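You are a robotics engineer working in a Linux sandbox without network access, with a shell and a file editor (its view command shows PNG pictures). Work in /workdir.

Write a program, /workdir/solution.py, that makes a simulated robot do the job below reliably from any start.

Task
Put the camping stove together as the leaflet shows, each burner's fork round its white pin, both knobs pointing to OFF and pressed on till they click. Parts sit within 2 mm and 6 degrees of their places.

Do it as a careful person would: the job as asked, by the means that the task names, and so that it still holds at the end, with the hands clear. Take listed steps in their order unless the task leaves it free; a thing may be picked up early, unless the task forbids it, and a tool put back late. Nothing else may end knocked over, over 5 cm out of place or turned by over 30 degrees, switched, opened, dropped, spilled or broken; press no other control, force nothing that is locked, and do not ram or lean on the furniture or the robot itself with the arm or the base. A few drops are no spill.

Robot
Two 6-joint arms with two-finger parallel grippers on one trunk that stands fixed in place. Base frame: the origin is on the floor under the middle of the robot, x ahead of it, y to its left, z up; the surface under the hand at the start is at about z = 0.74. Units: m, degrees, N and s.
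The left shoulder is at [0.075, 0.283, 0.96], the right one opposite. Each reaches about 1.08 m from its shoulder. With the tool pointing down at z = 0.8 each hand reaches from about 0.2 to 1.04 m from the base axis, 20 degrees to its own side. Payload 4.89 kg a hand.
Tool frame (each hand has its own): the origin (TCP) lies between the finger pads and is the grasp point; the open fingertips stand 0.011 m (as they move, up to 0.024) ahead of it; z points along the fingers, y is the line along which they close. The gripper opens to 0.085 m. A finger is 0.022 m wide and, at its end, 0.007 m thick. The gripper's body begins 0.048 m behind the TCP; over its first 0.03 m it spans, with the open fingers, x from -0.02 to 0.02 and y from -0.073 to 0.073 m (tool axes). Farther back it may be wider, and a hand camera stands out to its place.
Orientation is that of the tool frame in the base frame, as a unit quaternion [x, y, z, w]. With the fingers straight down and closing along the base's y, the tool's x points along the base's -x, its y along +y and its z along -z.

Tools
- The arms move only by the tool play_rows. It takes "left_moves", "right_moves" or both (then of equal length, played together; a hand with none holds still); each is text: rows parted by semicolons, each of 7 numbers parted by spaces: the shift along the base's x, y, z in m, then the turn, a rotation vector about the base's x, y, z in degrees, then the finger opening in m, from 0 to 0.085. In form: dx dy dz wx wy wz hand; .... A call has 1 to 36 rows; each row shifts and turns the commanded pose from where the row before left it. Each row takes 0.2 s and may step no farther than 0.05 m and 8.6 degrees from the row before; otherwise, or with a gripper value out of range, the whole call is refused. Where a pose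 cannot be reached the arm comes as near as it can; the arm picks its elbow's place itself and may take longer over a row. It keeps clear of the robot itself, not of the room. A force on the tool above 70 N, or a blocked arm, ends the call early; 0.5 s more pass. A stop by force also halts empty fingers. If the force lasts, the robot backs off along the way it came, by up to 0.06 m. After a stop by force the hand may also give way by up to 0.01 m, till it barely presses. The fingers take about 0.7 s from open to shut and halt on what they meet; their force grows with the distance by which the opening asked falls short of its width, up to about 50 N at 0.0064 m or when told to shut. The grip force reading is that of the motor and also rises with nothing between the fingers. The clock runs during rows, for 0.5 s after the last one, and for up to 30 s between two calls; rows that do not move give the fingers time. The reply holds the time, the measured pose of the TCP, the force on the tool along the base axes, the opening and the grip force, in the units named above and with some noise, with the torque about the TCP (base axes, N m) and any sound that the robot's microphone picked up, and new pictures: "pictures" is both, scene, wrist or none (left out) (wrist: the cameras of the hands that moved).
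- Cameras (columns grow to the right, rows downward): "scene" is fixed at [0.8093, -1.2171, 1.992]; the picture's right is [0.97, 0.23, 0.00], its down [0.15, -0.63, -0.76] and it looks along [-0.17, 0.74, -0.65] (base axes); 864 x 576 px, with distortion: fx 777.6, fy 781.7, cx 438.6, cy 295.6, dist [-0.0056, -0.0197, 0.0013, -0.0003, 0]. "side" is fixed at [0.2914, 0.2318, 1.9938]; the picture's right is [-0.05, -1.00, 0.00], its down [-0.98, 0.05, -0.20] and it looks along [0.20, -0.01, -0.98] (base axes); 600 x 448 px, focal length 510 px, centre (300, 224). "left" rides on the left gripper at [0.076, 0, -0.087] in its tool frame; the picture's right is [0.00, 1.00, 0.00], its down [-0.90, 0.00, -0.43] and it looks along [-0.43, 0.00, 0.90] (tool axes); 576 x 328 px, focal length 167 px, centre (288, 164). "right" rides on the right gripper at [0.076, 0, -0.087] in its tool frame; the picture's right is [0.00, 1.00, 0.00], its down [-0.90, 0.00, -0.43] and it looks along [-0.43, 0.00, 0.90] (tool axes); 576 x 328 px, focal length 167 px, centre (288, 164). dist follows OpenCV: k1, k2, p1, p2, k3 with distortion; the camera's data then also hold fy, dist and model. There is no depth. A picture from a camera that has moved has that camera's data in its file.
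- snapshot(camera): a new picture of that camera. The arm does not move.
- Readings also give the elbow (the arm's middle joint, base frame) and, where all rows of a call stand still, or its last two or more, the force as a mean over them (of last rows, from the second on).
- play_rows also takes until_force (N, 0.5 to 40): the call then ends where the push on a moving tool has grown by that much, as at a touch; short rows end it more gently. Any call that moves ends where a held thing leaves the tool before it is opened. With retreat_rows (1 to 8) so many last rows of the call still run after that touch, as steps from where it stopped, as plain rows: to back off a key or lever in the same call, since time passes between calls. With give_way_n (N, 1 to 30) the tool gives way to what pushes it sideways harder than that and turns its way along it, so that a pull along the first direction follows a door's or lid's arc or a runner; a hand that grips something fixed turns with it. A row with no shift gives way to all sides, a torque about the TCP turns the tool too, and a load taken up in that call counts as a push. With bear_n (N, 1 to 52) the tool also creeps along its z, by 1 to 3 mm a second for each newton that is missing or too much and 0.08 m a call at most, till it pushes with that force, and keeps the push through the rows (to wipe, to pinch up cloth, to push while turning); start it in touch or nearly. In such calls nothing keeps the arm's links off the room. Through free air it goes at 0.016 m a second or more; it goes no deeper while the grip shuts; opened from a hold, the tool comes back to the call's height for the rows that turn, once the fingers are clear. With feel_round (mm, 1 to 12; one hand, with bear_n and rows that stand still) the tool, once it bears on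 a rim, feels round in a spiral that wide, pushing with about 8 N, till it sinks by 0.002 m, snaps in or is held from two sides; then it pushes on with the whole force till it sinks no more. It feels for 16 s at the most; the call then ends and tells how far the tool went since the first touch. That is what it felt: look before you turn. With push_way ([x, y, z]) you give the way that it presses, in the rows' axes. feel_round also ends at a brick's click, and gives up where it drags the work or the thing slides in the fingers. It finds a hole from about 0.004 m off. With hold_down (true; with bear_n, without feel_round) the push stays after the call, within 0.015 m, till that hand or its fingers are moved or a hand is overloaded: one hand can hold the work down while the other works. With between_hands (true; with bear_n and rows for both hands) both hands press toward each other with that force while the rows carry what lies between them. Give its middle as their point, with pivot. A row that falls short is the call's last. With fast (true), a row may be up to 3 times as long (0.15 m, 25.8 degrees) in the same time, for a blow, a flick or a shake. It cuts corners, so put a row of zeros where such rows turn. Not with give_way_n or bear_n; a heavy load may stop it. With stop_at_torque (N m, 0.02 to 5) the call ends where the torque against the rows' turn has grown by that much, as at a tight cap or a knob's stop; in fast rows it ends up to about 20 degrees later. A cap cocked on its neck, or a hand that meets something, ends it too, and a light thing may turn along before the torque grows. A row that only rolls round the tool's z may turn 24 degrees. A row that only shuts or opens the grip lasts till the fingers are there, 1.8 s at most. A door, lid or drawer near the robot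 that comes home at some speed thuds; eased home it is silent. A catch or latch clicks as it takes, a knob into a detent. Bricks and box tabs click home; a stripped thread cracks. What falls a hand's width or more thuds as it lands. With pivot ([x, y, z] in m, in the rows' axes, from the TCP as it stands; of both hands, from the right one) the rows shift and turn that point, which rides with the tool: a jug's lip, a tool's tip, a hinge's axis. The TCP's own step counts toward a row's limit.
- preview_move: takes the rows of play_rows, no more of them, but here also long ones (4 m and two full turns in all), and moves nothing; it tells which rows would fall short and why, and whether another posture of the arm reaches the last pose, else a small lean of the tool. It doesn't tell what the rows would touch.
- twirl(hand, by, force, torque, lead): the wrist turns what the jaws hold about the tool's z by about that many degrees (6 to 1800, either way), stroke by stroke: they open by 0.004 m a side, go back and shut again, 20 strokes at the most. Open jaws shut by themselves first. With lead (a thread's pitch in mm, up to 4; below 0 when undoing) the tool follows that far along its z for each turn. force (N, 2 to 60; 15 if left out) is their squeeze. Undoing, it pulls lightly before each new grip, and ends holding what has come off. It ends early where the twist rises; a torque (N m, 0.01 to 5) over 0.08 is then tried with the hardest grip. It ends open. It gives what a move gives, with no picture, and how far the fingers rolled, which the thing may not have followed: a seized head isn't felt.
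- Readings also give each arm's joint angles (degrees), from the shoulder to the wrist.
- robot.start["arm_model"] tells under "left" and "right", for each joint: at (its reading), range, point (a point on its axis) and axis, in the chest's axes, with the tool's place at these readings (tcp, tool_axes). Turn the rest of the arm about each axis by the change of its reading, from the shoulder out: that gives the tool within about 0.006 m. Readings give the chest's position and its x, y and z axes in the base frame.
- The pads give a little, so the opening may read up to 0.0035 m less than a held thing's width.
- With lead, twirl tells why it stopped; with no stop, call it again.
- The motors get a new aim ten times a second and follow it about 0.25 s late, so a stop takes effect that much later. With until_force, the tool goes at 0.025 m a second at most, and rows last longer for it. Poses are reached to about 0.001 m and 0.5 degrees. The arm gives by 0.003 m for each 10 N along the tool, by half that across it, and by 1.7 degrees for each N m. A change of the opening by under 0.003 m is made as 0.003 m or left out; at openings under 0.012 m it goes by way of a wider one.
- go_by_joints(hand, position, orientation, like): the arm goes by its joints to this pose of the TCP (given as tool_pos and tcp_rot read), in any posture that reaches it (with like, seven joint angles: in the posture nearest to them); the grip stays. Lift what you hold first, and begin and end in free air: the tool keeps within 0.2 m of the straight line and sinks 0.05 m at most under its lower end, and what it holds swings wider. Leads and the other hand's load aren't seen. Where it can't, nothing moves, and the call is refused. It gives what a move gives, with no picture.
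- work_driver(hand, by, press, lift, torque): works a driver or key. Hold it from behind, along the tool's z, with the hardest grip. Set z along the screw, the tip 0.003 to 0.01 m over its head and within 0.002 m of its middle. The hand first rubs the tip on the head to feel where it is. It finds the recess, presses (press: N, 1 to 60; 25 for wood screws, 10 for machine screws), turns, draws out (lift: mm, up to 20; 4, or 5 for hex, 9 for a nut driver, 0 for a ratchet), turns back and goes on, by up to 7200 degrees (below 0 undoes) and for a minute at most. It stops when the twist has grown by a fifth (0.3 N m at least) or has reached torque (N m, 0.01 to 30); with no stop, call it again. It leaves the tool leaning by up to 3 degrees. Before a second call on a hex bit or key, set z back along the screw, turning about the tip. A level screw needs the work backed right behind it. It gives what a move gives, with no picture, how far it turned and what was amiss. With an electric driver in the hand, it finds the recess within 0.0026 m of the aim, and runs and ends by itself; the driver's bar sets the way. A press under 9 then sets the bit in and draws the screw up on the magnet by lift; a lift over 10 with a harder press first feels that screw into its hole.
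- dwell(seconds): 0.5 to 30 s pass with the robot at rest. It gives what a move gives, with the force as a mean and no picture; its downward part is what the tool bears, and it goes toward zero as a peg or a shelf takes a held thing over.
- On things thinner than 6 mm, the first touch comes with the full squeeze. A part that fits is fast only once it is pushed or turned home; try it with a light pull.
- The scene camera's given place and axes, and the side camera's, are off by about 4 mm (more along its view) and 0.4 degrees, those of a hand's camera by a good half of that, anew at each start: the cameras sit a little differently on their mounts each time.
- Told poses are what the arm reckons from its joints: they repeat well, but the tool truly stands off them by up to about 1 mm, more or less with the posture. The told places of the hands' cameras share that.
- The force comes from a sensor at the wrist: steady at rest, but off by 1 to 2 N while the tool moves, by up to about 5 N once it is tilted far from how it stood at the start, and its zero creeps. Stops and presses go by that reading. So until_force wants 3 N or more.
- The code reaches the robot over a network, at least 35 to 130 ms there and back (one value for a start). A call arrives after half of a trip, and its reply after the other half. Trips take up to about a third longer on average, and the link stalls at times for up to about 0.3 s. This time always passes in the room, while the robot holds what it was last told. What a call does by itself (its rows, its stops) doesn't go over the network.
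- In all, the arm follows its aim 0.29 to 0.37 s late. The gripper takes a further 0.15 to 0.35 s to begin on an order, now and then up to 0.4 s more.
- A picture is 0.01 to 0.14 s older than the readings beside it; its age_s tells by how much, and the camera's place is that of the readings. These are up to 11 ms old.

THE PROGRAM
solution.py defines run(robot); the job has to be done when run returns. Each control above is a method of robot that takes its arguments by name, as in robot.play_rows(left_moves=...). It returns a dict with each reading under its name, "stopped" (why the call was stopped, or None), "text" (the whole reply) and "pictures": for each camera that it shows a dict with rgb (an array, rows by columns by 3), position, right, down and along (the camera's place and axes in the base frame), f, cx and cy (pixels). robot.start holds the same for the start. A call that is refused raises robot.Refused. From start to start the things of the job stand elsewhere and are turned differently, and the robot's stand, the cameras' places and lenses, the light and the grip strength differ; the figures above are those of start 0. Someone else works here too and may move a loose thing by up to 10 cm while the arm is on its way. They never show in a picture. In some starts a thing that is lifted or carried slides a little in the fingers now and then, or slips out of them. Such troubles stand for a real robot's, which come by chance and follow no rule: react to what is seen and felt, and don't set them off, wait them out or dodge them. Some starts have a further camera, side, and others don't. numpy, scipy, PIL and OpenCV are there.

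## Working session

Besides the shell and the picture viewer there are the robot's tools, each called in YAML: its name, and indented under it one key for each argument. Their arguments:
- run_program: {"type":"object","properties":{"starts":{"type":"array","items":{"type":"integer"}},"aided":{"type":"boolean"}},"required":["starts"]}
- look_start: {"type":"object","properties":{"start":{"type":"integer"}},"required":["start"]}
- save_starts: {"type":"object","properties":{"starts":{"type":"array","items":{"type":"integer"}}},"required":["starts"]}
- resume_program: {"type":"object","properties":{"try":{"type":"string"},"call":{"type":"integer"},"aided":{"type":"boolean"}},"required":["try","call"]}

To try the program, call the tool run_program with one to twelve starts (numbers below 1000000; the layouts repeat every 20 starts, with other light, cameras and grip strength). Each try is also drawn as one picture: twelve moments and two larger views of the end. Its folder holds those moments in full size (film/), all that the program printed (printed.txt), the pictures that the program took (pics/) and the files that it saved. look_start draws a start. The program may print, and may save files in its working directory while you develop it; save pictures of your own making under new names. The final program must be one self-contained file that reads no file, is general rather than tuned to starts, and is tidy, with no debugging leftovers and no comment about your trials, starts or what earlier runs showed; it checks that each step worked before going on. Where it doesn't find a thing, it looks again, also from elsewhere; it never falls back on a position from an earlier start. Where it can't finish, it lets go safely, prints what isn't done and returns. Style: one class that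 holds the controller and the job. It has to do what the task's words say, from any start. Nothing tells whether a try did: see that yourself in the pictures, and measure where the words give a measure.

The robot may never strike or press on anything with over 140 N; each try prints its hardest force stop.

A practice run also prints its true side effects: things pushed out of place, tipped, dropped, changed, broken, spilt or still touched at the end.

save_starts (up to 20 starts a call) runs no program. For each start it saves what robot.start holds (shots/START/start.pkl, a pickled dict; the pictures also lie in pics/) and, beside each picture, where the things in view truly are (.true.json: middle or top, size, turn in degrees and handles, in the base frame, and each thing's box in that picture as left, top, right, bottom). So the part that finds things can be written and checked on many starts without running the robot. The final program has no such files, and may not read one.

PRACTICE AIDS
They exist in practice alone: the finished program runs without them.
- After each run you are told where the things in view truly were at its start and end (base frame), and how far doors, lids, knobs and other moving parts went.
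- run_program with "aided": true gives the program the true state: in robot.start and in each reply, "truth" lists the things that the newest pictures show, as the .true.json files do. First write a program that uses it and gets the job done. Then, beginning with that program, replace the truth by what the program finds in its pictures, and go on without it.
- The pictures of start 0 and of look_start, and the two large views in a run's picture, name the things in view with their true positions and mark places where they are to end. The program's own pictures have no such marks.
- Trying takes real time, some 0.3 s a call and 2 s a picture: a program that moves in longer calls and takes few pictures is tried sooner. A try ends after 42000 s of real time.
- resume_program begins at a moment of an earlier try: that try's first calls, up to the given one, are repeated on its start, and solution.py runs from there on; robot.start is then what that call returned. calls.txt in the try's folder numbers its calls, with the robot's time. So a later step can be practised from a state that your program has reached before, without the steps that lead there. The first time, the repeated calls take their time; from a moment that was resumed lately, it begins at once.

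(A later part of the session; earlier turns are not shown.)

```bash
cd /workdir; cat dev/hook.py; echo ------; cat dev/inject0.py; echo ------; cat dev/vt.py; echo -----; cat dev/t19.py; echo ----; cat dev/t21.py; echo ---; cat dev/t17.py; echo ---; cat dev/t18.py; echo
```

```text
# ================================================================ development hook
import pickle as _pickle, functools as _ft, time as _time
np.set_printoptions(precision=1, suppress=True, linewidth=200)
_LOG = []
import builtins as _b
_TR = open('trace.txt', 'w')
def print(*a, **k):
    _b.print(*a, **k, file=_TR, flush=True)
    if str(a[0]).startswith(('The stove', 'Not done', 'Stopped')): _b.print(*a)
_NAME = {id(s): n for n, s, _ in STEPS}
_NAME[id(SUPPORT)] = 'pan support'; _NAME[id(KNOB)] = 'gas knob'
def _p(T): return '(%.1f %.1f %.1f y%.1f t%.1f)' % (*T[:3, 3] * 1000, yaw_of(T), tilt_of(T))
def _d(T): d = step_of(T); return str(np.r_[d[:3] / MM, d[3:] / DEG])
class _Robot:
    def __init__(s, r): s.r = r; s.start = r.start; s.Refused = r.Refused; s.n = 0; s.last = r.start; s.pics = 0
    def __getattr__(s, name):
        f = getattr(s.r, name)
        def call(**kw):
            r = f(**kw); s.n += 1
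            if name == 'preview_move':
                if 'short' in r['text']: print('   #%d preview' % s.n, r['text'][:200])
                return r
            s.last = r
            if r.get('pictures'): s.pics += 1
            if r.get('heard'): print('   #%d heard' % s.n, r['heard'])
            if r['stopped'] and 'as much as was asked' not in r['stopped']: print('   #%d STOP' % s.n, r['stopped'])
            if 'bear_n' in kw: print('   #%d' % s.n, [l for l in r['text'].split('\n') if not l.startswith(('left_', 'right_', 'chest', 'time', 'truth'))][:4], [(r[h + '_tool_pos'], r[h + '_contact_force']) for h in HANDS if h + '_moves' in kw])
            return r
        return call
def _truth(job, name, near):
    T = [t for t in job.robot.last.get('truth') or [] if t['name'] == name]
    if not T: return ''
    t = min(T, key=lambda t: np.linalg.norm(np.subtract(t['centre'], near[:3, 3])))
    return ' TRUE %s y%s t%s z%s' % (t['centre'], t['yaw'], t['tilt'], t['foot_top_z'][0])
_CTX = []
def _wrap(owner, name, after=None, before=None):
    f = getattr(owner, name) if owner else globals()[name]
    @_ft.wraps(f)
    def g(*a, **k):
        if before: before(*a, **k)
        _CTX.append(name)
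        try: r = f(*a, **k)
        finally: _CTX.pop()
        if after: after(r, *a, **k)
        return r
    if owner: setattr(owner, name, g)
    else: globals()[name] = g
_JOB = [None]
_mv = make_view
def make_view(picture, tool, opening, fix, offset):
    v = _mv(picture, tool, opening, fix, offset); j = _JOB[0]
    if j:
        v.index = len(_LOG)
        _LOG.append(dict(picture={**picture, 'rgb': None}, png=cv2.imencode('.png', picture['rgb'])[1], tool=tool, opening=opening, fix=fix, offset=offset, stove=j.stove, table=j.table,
                         seated={k: p for k, (s, p) in j.seated.items()}, ctx=list(_CTX), part=getattr(j, '_part', None), call=j.robot.n, truth=j.robot.last.get('truth'), notes={}))
    return v
_S = StoveAssembly
def _n(j): return '#%d v%d' % (j.robot.n, len(_LOG) - 1)
def _begin(j, name, *a, **k): j._part = name; print('==', name, _n(j), 't=%.0f' % j.reading['time'])
_wrap(_S, 'install', before=_begin)
def _moved(r, j, hand, *goals, **k):
    if r and goals and 'until_force' not in k and np.linalg.norm(j.tool(hand)[:3, 3] - goals[-1][:3, 3]) > 0.003:
        print('   SHORT', _n(j), hand, _p(j.tool(hand) @ POINT_DOWN), _p(goals[-1] @ POINT_DOWN), [l for l in j.reading['text'].split('\n') if 'short' in l])
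_wrap(_S, 'move', _moved)
def _lost(j, shape, plan):
    spot = j.tool(plan.hand)[:3, 3].copy(); j.let_go(plan)
    spot[2] = j.table if free_table(j.stove, shift(*spot)) else j.stove[2, 3]
    print('  LOST at', _p(j.tool(plan.hand) @ POINT_DOWN))
    for turned in (0, 60, -60):
        v = j.look_at(spot, (plan.hand,), 0.12, turned); _LOG[v.index]['notes']['lost'] = spot
    print('  FELL', _n(j), _truth(j, _NAME[id(shape)], shift(*spot)))
_wrap(_S, 'place', lambda r, j, shape, plan, *a: j.holds(plan) or _lost(j, shape, plan))
_wrap(_S, 'close_in', lambda r, j, v, p: print('  stove', _n(j), _p(r.pose), 'm%.2f s%.2f' % (r.match, r.share)))
_wrap(_S, 'calibrate', lambda r, j, h: print(' calibrated', h, _d(j.fix[h]), j.offset[h] * 1000, _p(j.stove)))
_wrap(_S, 'follow_stove', lambda r, j, *a, **k: print('  follow', _n(j), _p(j.stove)))
def _scan(r, j, v, c, span):
    _LOG[v.index]['notes']['scan'] = (c, span)
    print('  scan', _n(j), '; '.join('%s %.2f (%.0f %.0f y%.0f)' % (_NAME[id(s.shape)].replace('burner ', '').replace('large ', 'L').replace('small ', 'S').replace(' ring', '').replace('pan ', '').replace('gas ', ''), s.score, *s.pose[:2, 3] * 1000, yaw_of(s.pose)) for s in j.loose if abs(s.pose[:2, 3] - c[:2]).max() < span))
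_wrap(_S, 'scan', _scan)
_wrap(_S, 'plan', lambda r, j, seen, *a, **k: print('  plan', _n(j), r and '%s cost %.1f take %s put yaw %.0f' % (r.hand, r.cost, _p(r.take @ POINT_DOWN), yaw_of(j.stove @ r.seat @ r.grasp.tool @ POINT_DOWN))))
def _mu(r, v, shape, pose, **k):
    if _CTX and _CTX[-1] == 'pick':
        _LOG[v.index]['notes']['upright'] = r.pose
        print('  close', _n(_JOB[0]), _p(r.pose), 'score %.2f' % r.score, _truth(_JOB[0], _NAME[id(shape)], r.pose))
_wrap(None, 'measure_upright', lambda r, *a, **k: _mu(r, *a[:3]))
def _ih(r, v, shape, held, *a, **k):
    _LOG[v.index]['notes']['held'] = (held, r.pose); pads = shift(0, 0, 0.015)
    print('  held', _n(_JOB[0]), _d(inverse(pads) @ r.pose @ inverse(held) @ pads), 'm%.2f' % r.match, 'SLID' * bool(r.slid), _p(v.tool @ r.pose), _truth(_JOB[0], _NAME[id(shape)], v.tool))
_wrap(None, 'in_hand', _ih)
_wrap(_S, 'pick', lambda r, j, seen, plan: print('  pick', _n(j), r is not None, 'gap %.1f' % (j.gap(plan.hand) * 1000)))
_wrap(_S, 'set_down', lambda r, j, hand, goal, *a, **k: print('  down', _n(j), r, (j.tool(hand)[:3, 3] - goal[:3, 3]) * 1000, j.reading[hand + '_contact_force']))
_wrap(_S, 'place', lambda r, j, shape, plan, *a, **k: print('  place', _n(j), r, 'gap %.1f' % (j.gap(plan.hand) * 1000), _p(j.tool(plan.hand) @ POINT_DOWN)))
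def _insp(r, j, v, shape, seat, *a, **k):
    _LOG[v.index]['notes']['seat'] = seat
    print('  inspect', _n(j), 'BAD' if r is None else _d(inverse(seat) @ r), _truth(j, _NAME[id(shape)], j.stove @ seat))
_wrap(_S, 'inspect', _insp)
def run(robot):
    t0 = _time.time(); c0 = _time.process_time()
    job = _JOB[0] = StoveAssembly(_Robot(robot))
    try: job.run()
    finally:
        _pickle.dump(_LOG, open('log.pkl', 'wb'))
        print('calls', job.robot.n, 'pictures', job.robot.pics, 'time', job.reading['time'], 'real %.0f cpu %.0f' % (_time.time() - t0, _time.process_time() - c0))
------

# data run: drop each part once on its way, picture where it lies
import random as _random
def _drop(job, shape, plan, held, rng):
    hand = plan.hand
    way = job.route(hand, shift(0, 0, 0.008 + HOVER[shape.kind] * MM) @ job.stove @ plan.seat @ inverse(held), load=carry(held, shape.hull))
    poses = path(job.base[hand], [job.tool(hand), *way], 0.04)
    k = rng.randint(len(poses) // 3, len(poses) - 2)
    poses = poses + poses[-1:] * 4
    rows = rows_of(poses[:k + 1], 0) + rows_of(poses[k:k + 5], plan.grasp.opening + 0.01)
    for first in range(0, len(rows), 36):
        job.reading = job.robot.play_rows(**{hand + '_moves': ';'.join(rows[first:first + 36])}, pictures='none')
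    job.opening[hand] = WIDE
    spot = poses[k][:3, 3].copy()
    print('  DROP', _NAME[id(shape)], 'row', k, 'of', len(poses) - 5, _p(poses[k] @ POINT_DOWN))
    job.move(hand, shift(0, 0, 0.04) @ job.tool(hand))
    spot[2] = job.table if free_table(job.stove, shift(*spot)) else job.stove[2, 3]
    v = job.look_at(spot, (hand,), 0.2); _LOG[v.index]['notes']['lost'] = spot
    known = [s.pose for s in job.loose if s.shape is shape] + [job.stove @ p for s, p in job.seated.values() if s is shape] + job.junk.get(id(shape), [])
    T = [t for t in job.robot.last['truth'] if t['name'] == _NAME[id(shape)]]
    T = [t for t in T if all(np.hypot(*(p[:2, 3] - t['centre'][:2])) > 0.012 for p in known)]
    if not T:
        print('  FELL', _NAME[id(shape)], 'unseen'); return None
    t = T[0]
    print('  FELL', _NAME[id(shape)], _n(job), t['centre'], 'tilt', t['tilt'], 'foot', t['foot_top_z'][0], 'moved %.0f' % (1000 * np.hypot(*(spot[:2] - t['centre'][:2]))))
    plain = t['tilt'] < 2 and t['foot_top_z'][0] < 0.742
    if not plain and t['centre'][2] > 0.7:
        job.loose.append(SimpleNamespace(shape=SUPPORT, pose=shift(*t['centre'][:2], t['foot_top_z'][1] - 0.053), score=0))
        for turned in (0, 60, -60):
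            v = job.look_at(np.array(t['centre']), HANDS, 0.1, turned); _LOG[v.index]['notes']['stray'] = t
        job.loose.pop()
        job.junk.setdefault(id(shape), []).append(shift(*t['centre']))
    return t if plain else None
def run(robot):
    job = _JOB[0] = StoveAssembly(_Robot(robot)); job.junk = {}
    rng = _random.Random(int(1e4 * sum(robot.start['left_tool_pos'])))
    try:
        job.find_stove()
        for hand in HANDS:
            job.calibrate(hand); job.survey(hand)
        first = rng.randint(0, 8)
        for i, (name, shape, seat) in enumerate(STEPS):
            if i < first:
                job.install(name, shape, seat); continue
            job._part = name
            for _ in range(3):
                seen, plan = job.approach(shape, seat)
                if plan is None: break
                held = job.pick(seen, plan)
                if held is None: continue
                t = _drop(job, shape, plan, held, rng)
                if t is None: break
                spot = np.array(t['centre'])
                job.scan(job.look_at(spot, HANDS, 0.15), spot, 0.2)
    finally:
        _pickle.dump(_LOG, open('log.pkl', 'wb'))
------
import sys,glob,pickle,time,json
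sys.path.insert(0,'/workdir/dev')
from tools import load,sheet
exec(''.join(open(f).read() for f in sorted(glob.glob('/workdir/src/*.py'))))
np.set_printoptions(precision=2,suppress=True,linewidth=170)
def toolpose(pos,q):
    T=shift(*pos); T[:3,:3]=Rotation.from_quat(q).as_matrix(); return T
def V(p,fix=np.eye(4)):
    v=make_view(p,toolpose(p['tool_pos'],p['tcp_rot']),p['opening'],fix,np.zeros(3)); v.rgb=p['rgb']; return v
def draw(v,items,around=None,r=None,size=400,covers=()):
    if around is None: s=r or 2; M=np.array([[s,0,(s-1)/2],[0,s,(s-1)/2]],float); sz=(int(576*s),int(328*s))
    else:
        uv=project(v,np.array(around)); z=(np.array(around)-v.camera[:3,3])@v.camera[:3,2]
        s=size/2/(r*v.focal/max(z,0.02)); M=np.array([[s,0,size/2-s*uv[0]],[0,s,size/2-s*uv[1]]]); sz=(size,size)
    im=cv2.warpAffine(np.clip(255*(np.clip(v.image,0,9)/1.35)**0.8,0,255).astype(np.uint8),M,sz,flags=cv2.INTER_CUBIC)
    m=cv2.warpAffine((v.clear<1).astype(np.uint8),M,sz)
    im[cv2.morphologyEx(m,cv2.MORPH_GRADIENT,np.ones((2,2)))>0]=(0,120,255)
    cols=[(0,255,0),(255,0,255),(0,255,255),(255,255,0)]
    for i,(sh,pose) in enumerate(items):
        P=carry(pose,sh.points); seen=in_sight(v,P,[(sh,pose),*covers])
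        for q in project(v,P[seen])*s+M[:,2]:
            cv2.circle(im,(int(q[0]*16),int(q[1]*16)),13,cols[i%4],-1,cv2.LINE_AA,4)
    return np.ascontiguousarray(im[::-1,::-1])
def mounts(S): return [(MOUNTS[k],S@shift(0,y*MM,0)) for k,y in BURNER_Y.items()]
def show(d): return np.r_[d[:3]/MM,d[3:]/DEG]
from lay import things
SHAPE={n:s for n,s,_ in STEPS}; SHAPE['pan support']=SUPPORT; SHAPE['gas knob']=KNOB
def true_pose(t):
    sh=SHAPE[t['name']]; c=np.array(t['centre'][:2]); yaw=t['yaw']
    if sh.kind=='burner base': yaw-=90; c=c-0.006*np.array([np.cos(yaw*DEG),np.sin(yaw*DEG)])
    if sh.kind=='gas knob': yaw+=90
    if sh.kind=='pan support': yaw+=45
    return shift(*c,t['foot_top_z'][0])@turn('z',yaw)
def start_view(i,h):
    s=pickle.load(open(f'/workdir/shots/{i}/start.pkl','rb'))
    v=make_view(s['pictures'][h],toolpose(s[h+'_tool_pos'],s[h+'_tcp_rot']),s[h+'_opening'],np.eye(4),np.zeros(3)); v.rgb=s['pictures'][h]['rgb']; return v
def true_stove(T):
    t=[t for t in T if t['name']=='camping stove'][0]
    return shift(t['centre'][0]+0.013,t['centre'][1],0.81)
def LV(e,fix=None):
    p=dict(e['picture']); p['rgb']=cv2.imdecode(e['png'],1)
    v=make_view(p,e['tool'],e['opening'],e['fix'] if fix is None else fix,e.get('offset',np.zeros(3))); v.rgb=p['rgb']; return v
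def runs(*pats):
    return [(d.split('/')[-1],pickle.load(open(d+'/log.pkl','rb'))) for p in pats for d in sorted(glob.glob(f'/workdir/runs/{p}*')) if glob.glob(d+'/log.pkl')]
-----
exec(open('/workdir/dev/vt.py').read())
def strays(*pats):
    out=[]
    for name,L in runs(*pats):
        for i,e in enumerate(L):
            if 'lost' in e['notes'] and i+3<len(L) and 'stray' in L[i+1]['notes']:
                out.append(SimpleNamespace(run=name,i=i,wide=e,close=L[i+1:i+4],t=L[i+1]['notes']['stray']))
    return out
if __name__=='__main__' and len(sys.argv)>1 and 't19' in sys.argv[0]:
    ims=[]
    for k,s in enumerate(strays('011')):
        if not any(w in s.t['name'] for w in sys.argv[1:]): continue
        print(k,s.run,s.i,s.t['name'],s.t['centre'],s.t['tilt'])
        for e in s.close[:2]:
            im=draw(LV(e),[],s.t['centre'],r=SHAPE[s.t['name']].radius*1.7,size=230); cv2.putText(im,'%d t%d'%(k,s.t['tilt']),(3,14),0,0.5,(255,255,0),1); ims.append(im)
    sheet(ims,8)
----
exec(open('/workdir/dev/t19.py').read())
ims=[]
S=strays(sys.argv[1]); a,b=int(sys.argv[2]),int(sys.argv[3])
rng=np.random.default_rng(0)
for k,s in list(enumerate(S))[a:b]:
    sh=SHAPE[s.t['name']]; views=[LV(e) for e in s.close+[s.wide]]; st=s.close[0]['stove']
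    c=np.array(s.t['centre']); spot=np.r_[c[:2]+rng.uniform(-.01,.01,2), s.close[0]['table'] if free_table(st,shift(*c)) else st[2,3]]
    covers=mounts(st)+[(SHAPE[n],st@p) for n,p in s.close[0]['seated'].items()]
    t0=time.time(); R=rummage(views,sh,spot,covers); r=R[0]
    H=carry(r.pose,sh.hull); mid=(H.max(0)+H.min(0))/2
    print(k,s.t['name'],'tilt',s.t['tilt'],'est %.0f'%tilt_of(r.pose),'err',np.round((mid-c)*1000,0),'score %.2f'%r.score,' others',[(round(q.score,2),round(tilt_of(q.pose))) for q in R if abs(tilt_of(q.pose)-tilt_of(r.pose))>15][:2],'%.1fs'%(time.time()-t0))
    im=draw(views[0],[(sh,r.pose)],c,r=sh.radius*1.7,size=230); cv2.putText(im,'%d t%d'%(k,s.t['tilt']),(3,14),0,0.5,(255,255,0),1); ims.append(im)
sheet(ims,7,'/workdir/m%s.png'%('' if a==0 else '2'))
---
exec(open('/workdir/dev/vt.py').read())
name,L=runs(sys.argv[1])[0]
ims=[]
for i in map(int,sys.argv[2:]):
    e=L[i]; v=LV(e); items=[]
    if 'held' in e['notes']:
        sh=SHAPE[e['part']]; items=[(sh,v.tool@e['notes']['held'][1])]
    ims.append(draw(v,items,r=1.6))
    print(i,e['ctx'],[(t['name'],t['centre'],t['yaw'],t['tilt']) for t in e['truth'] or [] if 'large' in t['name'] or 'support' in t['name']])
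sheet(ims,2)
---
exec(open('/workdir/dev/vt.py').read())
import re
for name,L in runs(*sys.argv[1:]):
    T0=[t for e in L for t in e['truth'] or [] if t['name']=='camping stove']
    S=true_stove(T0[:1]); 
    print(name,'stove',S[:2,3]*1000, 'end',true_stove(T0[-1:])[:2,3]*1000, T0[-1]['yaw'])
    for n,sh,seat in STEPS[:8]:
        G=(S@seat)[:3,3]; hist=[]
        for i,e in enumerate(L):
            for t in e['truth'] or []:
                if t['name']==n:
                    P=true_pose(t)[:3,3]
                    if np.linalg.norm(P-G)<0.006:
                        d=tuple(np.round((P-G)[:2]*1000).astype(int).tolist())
                        if not hist or hist[-1][1]!=d: hist.append((i,d))
        if hist and max(np.hypot(*h[1]) for h in hist)>1.5: print('   ',n,hist)
```

View /workdir/start0/pics/000_scene.png

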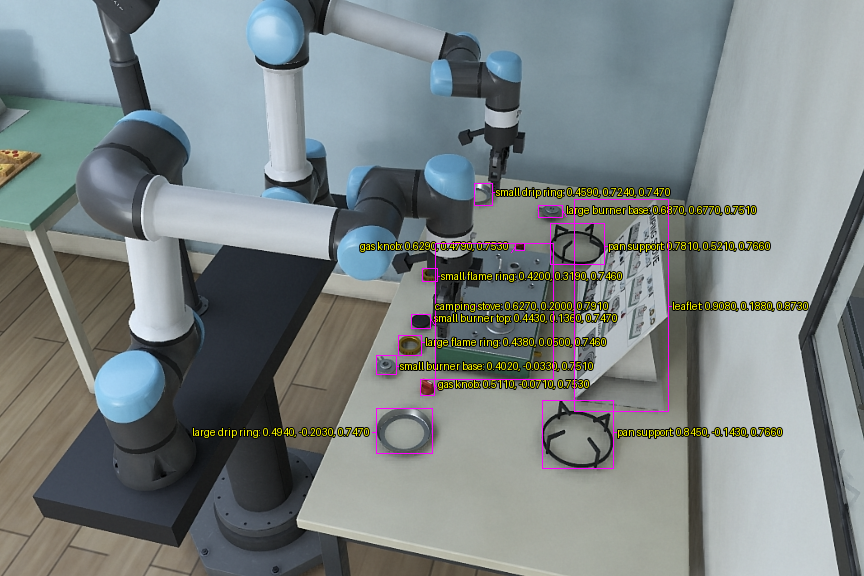

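```bash
cd /workdir; sed -n '/^def colour_share/,/^def in_hand/p' dev/src_v1/b_vision.py; cat dev/t8.py dev/t11.py; cat dev/tools.py | sed -n 1,87p | grep -n "def "
```

```text
def colour_share(view, shape, pose, covers=()):
    skin = carry(pose, shape.skin)
    skin = skin[in_sight(view, skin, [(shape, pose), *covers])]
    return sample(view.tints[shape.colour], project(view, skin)).mean() if len(skin) else 0.0


def measure_upright(view, shape, pose, covers=()):
    """Position and turn of a part that stands near the given pose, with a score from 0 to 1."""
    round_edges = ~shape.key & edges_in_sight(view, shape, pose, covers)
    steps = np.arange(-12, 13, 1.5) * MM
    pose = search(view, shape, pose, {0: steps, 1: steps}, chosen=round_edges)[0]
    if shape.period:
        turns = np.arange(0, shape.period, 1.2 * MM / shape.radius / DEG) * DEG
        pose = fit(view, shape, pose, spread(3, 3, 0.3, 0.1, 0.1, 0.1), chosen=~shape.key,
                   covers=covers, reaches=(2, 1.5)).pose
        pose = search(view, shape, pose, {5: turns}, chosen=shape.key)[0]
    if shape is KNOB:
        ends = carry(pose, [[(x * MM, 0, 27 * MM) for x in (side * 4, side * 6, side * 8)]
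                            for side in (1, -1)])
        pointer, tail = sample(view.image, project(view, ends))[..., 1].mean(1)
        pose = pose if pointer > tail else pose @ turn("z", 180)
    seen = fit(view, shape, pose, spread(3, 3, 0.3, 0.1, 0.1, 5), covers=covers)
    return sighting(view, shape, seen, covers)


def sighting(view, shape, seen, covers=()):
    """A fit, scored from 0 to 1 by its edges, its colour and a light ground round it."""
    ground = carry(shift(*seen.pose[:3, 3]), circle(shape.radius / MM + 8, 0)[:, :3] * MM)
    ground = ground[in_sight(view, ground, [(shape, seen.pose), *covers])]
    dark = sample(view.tints["black"], project(view, ground)).mean() if len(ground) else 0.0
    factors = 1.5 * colour_share(view, shape, seen.pose, covers), seen.share / 0.25, 1.5 * (1 - dark)
    return SimpleNamespace(shape=shape, pose=seen.pose,
                           score=seen.match * np.minimum(factors, 1).prod())


def recognise(view, shapes, foot_z, centre, span, covers=()):
    """Sightings of upright parts within span of a centre; of those that overlap, the best."""
    plane = from_above(view, foot_z + 14 * MM, centre, span)
    layers = {colour: sample(tint, plane.pixels) for colour, tint in view.tints.items()}
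    sightings = []
    for shape in shapes:
        bonus = 0.5 * correlate(layers[shape.colour], shape.skin, 1, plane.cell)
        sightings += [measure_upright(view, shape, pose, covers)
                      for pose in sweep(plane, shape, foot_z, bonus=bonus)]
    return distinct(sightings)


def distinct(sightings):
    """The fair sightings, best first, without those that overlap a better one."""
    best = []
    for seen in sorted(sightings, key=lambda seen: -seen.score):
        if seen.score > 0.3 and all(
                apart(seen.pose, other.pose) > 0.8 * (seen.shape.radius + other.shape.radius)
                for other in best):
            best.append(seen)
    return best


def in_hand(view, shape, held):
exec(open('/workdir/dev/vt.py').read())
class R: pass
for i in range(20):
    s=pickle.load(open(f'shots/{i}/start.pkl','rb')); r=R(); r.start=s
    j=StoveAssembly(r); T=things(i); t0=time.time()
    row=[]
    for h in HANDS:
        f=j.spot_stove(start_view(i,h)); row.append('%s m%.2f s%.2f'%(show(step_of(inverse(true_stove(T))@f.pose)).round(),f.match,f.share))
    print(i,*row,round(time.time()-t0,1))
    j.stove=true_stove(T); j.make_room=lambda h:0; j.reachable=lambda h,g:True
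    j.loose=[SimpleNamespace(shape=SHAPE[t['name']],pose=true_pose(t),score=1) for t in T if t['name'] in SHAPE]
    row=[]; t0=time.time()
    for name,shape,seat in STEPS:
        seen=j.choose(shape,seat)
        if seen is None: row.append('--'); j.seated[name]=shape,seat; continue
        p=j.plan(seen,seat); j.loose=[o for o in j.loose if o is not seen]; j.seated[name]=shape,p.seat
        row.append('%s%.1f(%.0f,%.0f,%.0f)'%(p.hand[0],p.cost,yaw_of(p.take@POINT_DOWN),yaw_of(j.stove@p.seat@p.grasp.tool@POINT_DOWN),tilt_of(p.take@POINT_DOWN)))
    print('    ',*row,round(time.time()-t0,1))
exec(open('/workdir/dev/vt.py').read())
import collections
NAME={id(s):n for n,s in SHAPE.items()}
good=collections.defaultdict(list); bad=[]; miss=[]; t0=time.time(); n=0
for run,L in runs(*sys.argv[1:]):
  for i,e in enumerate(L):
    if 'scan' not in e['notes'] or not e['truth']: continue
    c,span=e['notes']['scan']; T=[t for t in e['truth'] if t['name'] in SHAPE and t['foot_top_z'][0]<0.745 and t['tilt']<5]; S=e['stove']; n+=1
    v=masked(LV(e),[carry(S,STOVE_BODY)])
    F=[f for f in recognise(v,SHAPES,e['table'],c,span) if free_table(S,f.pose)]
    hit=set()
    for f in F:
        t=[t for t in T if SHAPE.get(t['name']) is f.shape and apart(true_pose(t),f.pose)<0.006]
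        if t:
            dy=abs(turn_between(f.shape,f.pose,true_pose(t[0])))
            hit.add(id(t[0])); good[f.shape.kind].append([f.score,apart(true_pose(t[0]),f.pose)*1000,dy])
            if dy>10: print('yaw',run,i,t[0]['name'],round(dy),round(f.score,2),f.pose[:2,3]-c[:2])
        else:
            near=min(T,key=lambda t:apart(true_pose(t),f.pose),default=None)
            bad.append('%.2f %s v%d %s %s %s'%(f.score,run,i,NAME[id(f.shape)],(inverse(S)@f.pose)[:2,3],near and (near['name'],round(float(apart(true_pose(near),f.pose)),3))))
    for t in T:
        if id(t) not in hit:
            P=true_pose(t)
            if in_sight(v,carry(P,SHAPE[t['name']].points),[]).mean()>0.8 and abs(P[:2,3]-c[:2]).max()<span-0.02: miss.append((run,i,t['name'],P[:2,3]-c[:2]))
print(n,(time.time()-t0)/n)
for k,a in good.items(): print(k,len(a),*np.percentile(a,[0,10,50,90,100],axis=0).T)
for b in sorted(bad)[::-1][:30]: print(b)
print(len(bad)); 
for m in miss: print('miss',*m)
2:def load(run,name='log.pkl'):
5:def proj(p,X):
9:def crop(p,X,r,size=400,flip=True):
15:def sheet(ims,cols,name='/workdir/m.png',gamma=1.0):
21:def rect(p,z,x0,x1,y0,y1,res,interp=cv2.INTER_CUBIC):
30:def corrected(p,c):
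41:def circ(c,r,n=48):
45:def overlay(p,X,r,curves,size=400,gamma=0.75):
56:def side(p,C,w,z0,z1,res):
64:def fitcircle(views,c,r,arc='all',rng=(2.5,1.5,1.2),pol=0,free=(1,1,1,1),quiet=False):
82:        def res(y):
```

```bash
cd /workdir; grep -h -B3 -A8 "LOST" runs/010_start*/printed.txt | cut -c1-200 | head -120
```

```text
  close #148 v56 (619.4 -222.9 740.3 y32.8 t0.0) score 0.84  TRUE [0.62, -0.221, 0.766] y-102.0 t0 z0.74
  pick #152 v56 True gap 4.9
   #153 STOP stopped in row 4 (right hand): the held thing left the tool; the commanded pose is now the measured one
  LOST at (645.3 -262.5 961.2 y-56.9 t0.3)
  FELL #158 v61  TRUE [0.629, -0.23, 0.766] y-104.0 t0 z0.74
  place #158 v61 False gap 85.1 (684.4 -285.5 859.4 y-29.9 t0.1)
  scan #162 v63 
  scan #163 v64 knob 0.56 (412 611 y-153)
  scan #164 v65 knob 0.56 (412 611 y-153)
  scan #166 v66 
  scan #167 v67 support 0.78 (628 -231 y32); knob 0.71 (569 -394 y-57)
  scan #168 v68 support 0.77 (627 -231 y31); knob 0.68 (568 -393 y-58)
--
  pick #172 v62 True gap 8.9
   #173 heard thud
   #173 STOP stopped in row 11 (left hand): the held thing left the tool; the commanded pose is now the measured one
  LOST at (636.5 427.7 955.1 y67.0 t0.4)
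  FELL #178 v67  TRUE [0.655, 0.501, 0.753] y-10.0 t0 z0.74
  place #178 v67 False gap 85.1 (674.8 404.9 859.1 y-29.9 t0.1)
  scan #181 v69 
  scan #182 v70 knob 0.51 (655 500 y79)
  scan #183 v71 knob 0.58 (653 500 y81)
  scan #185 v72 
  scan #186 v73 
  scan #187 v74 Stop 0.31 (717 -566 y-0)
--
  close #191 v76 (654.1 500.7 738.2 y80.3 t0.0) score 0.71  TRUE [0.655, 0.501, 0.753] y-10.0 t0 z0.74
  pick #195 v76 True gap 8.9
   #196 STOP stopped in row 13 (left hand): the held thing left the tool; the commanded pose is now the measured one
  LOST at (579.3 219.4 954.7 y30.1 t0.2)
  FELL #201 v81  TRUE [0.538, 0.145, 0.825] y-90.0 t0 z0.811
  place #201 v81 False gap 85.1 (618.4 197.0 929.3 y-30.0 t0.4)
  scan #204 v83 
  scan #205 v84 knob 0.45 (660 564 y26)
  scan #206 v85 knob 0.62 (660 564 y30)
  scan #208 v86 
  scan #209 v87 
  scan #210 v88 Stop 0.31 (717 -566 y-0)
--
  pick #105 v42 True gap 58.0
   #106 heard thud
   #106 STOP stopped in row 6 (left hand): the held thing left the tool; the commanded pose is now the measured one
  LOST at (417.0 205.8 922.5 y-0.2 t0.6)
  FELL #111 v47  TRUE [0.364, 0.152, 0.747] y-32.0 t0 z0.74
  place #111 v47 False gap 85.3 (473.6 173.8 919.8 y-29.8 t10.0)
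  scan #114 v49 Stop 0.92 (361 65 y0); Ltop 0.89 (365 151 y-0); support 0.76 (575 478 y88)
  scan #115 v50 support 0.76 (575 478 y88); knob 0.56 (595 638 y128)
  scan #116 v51 support 0.76 (575 478 y88); knob 0.66 (594 637 y121)
  scan #118 v52 Stop 0.91 (361 65 y0); Ltop 0.91 (365 151 y0); Stop 0.33 (232 -160 y-0)
  scan #119 v53 knob 0.52 (454 -378 y-145); Stop 0.33 (232 -160 y-0)
  scan #120 v54 support 0.67 (638 -169 y178); knob 0.52 (454 -378 y-145)
```

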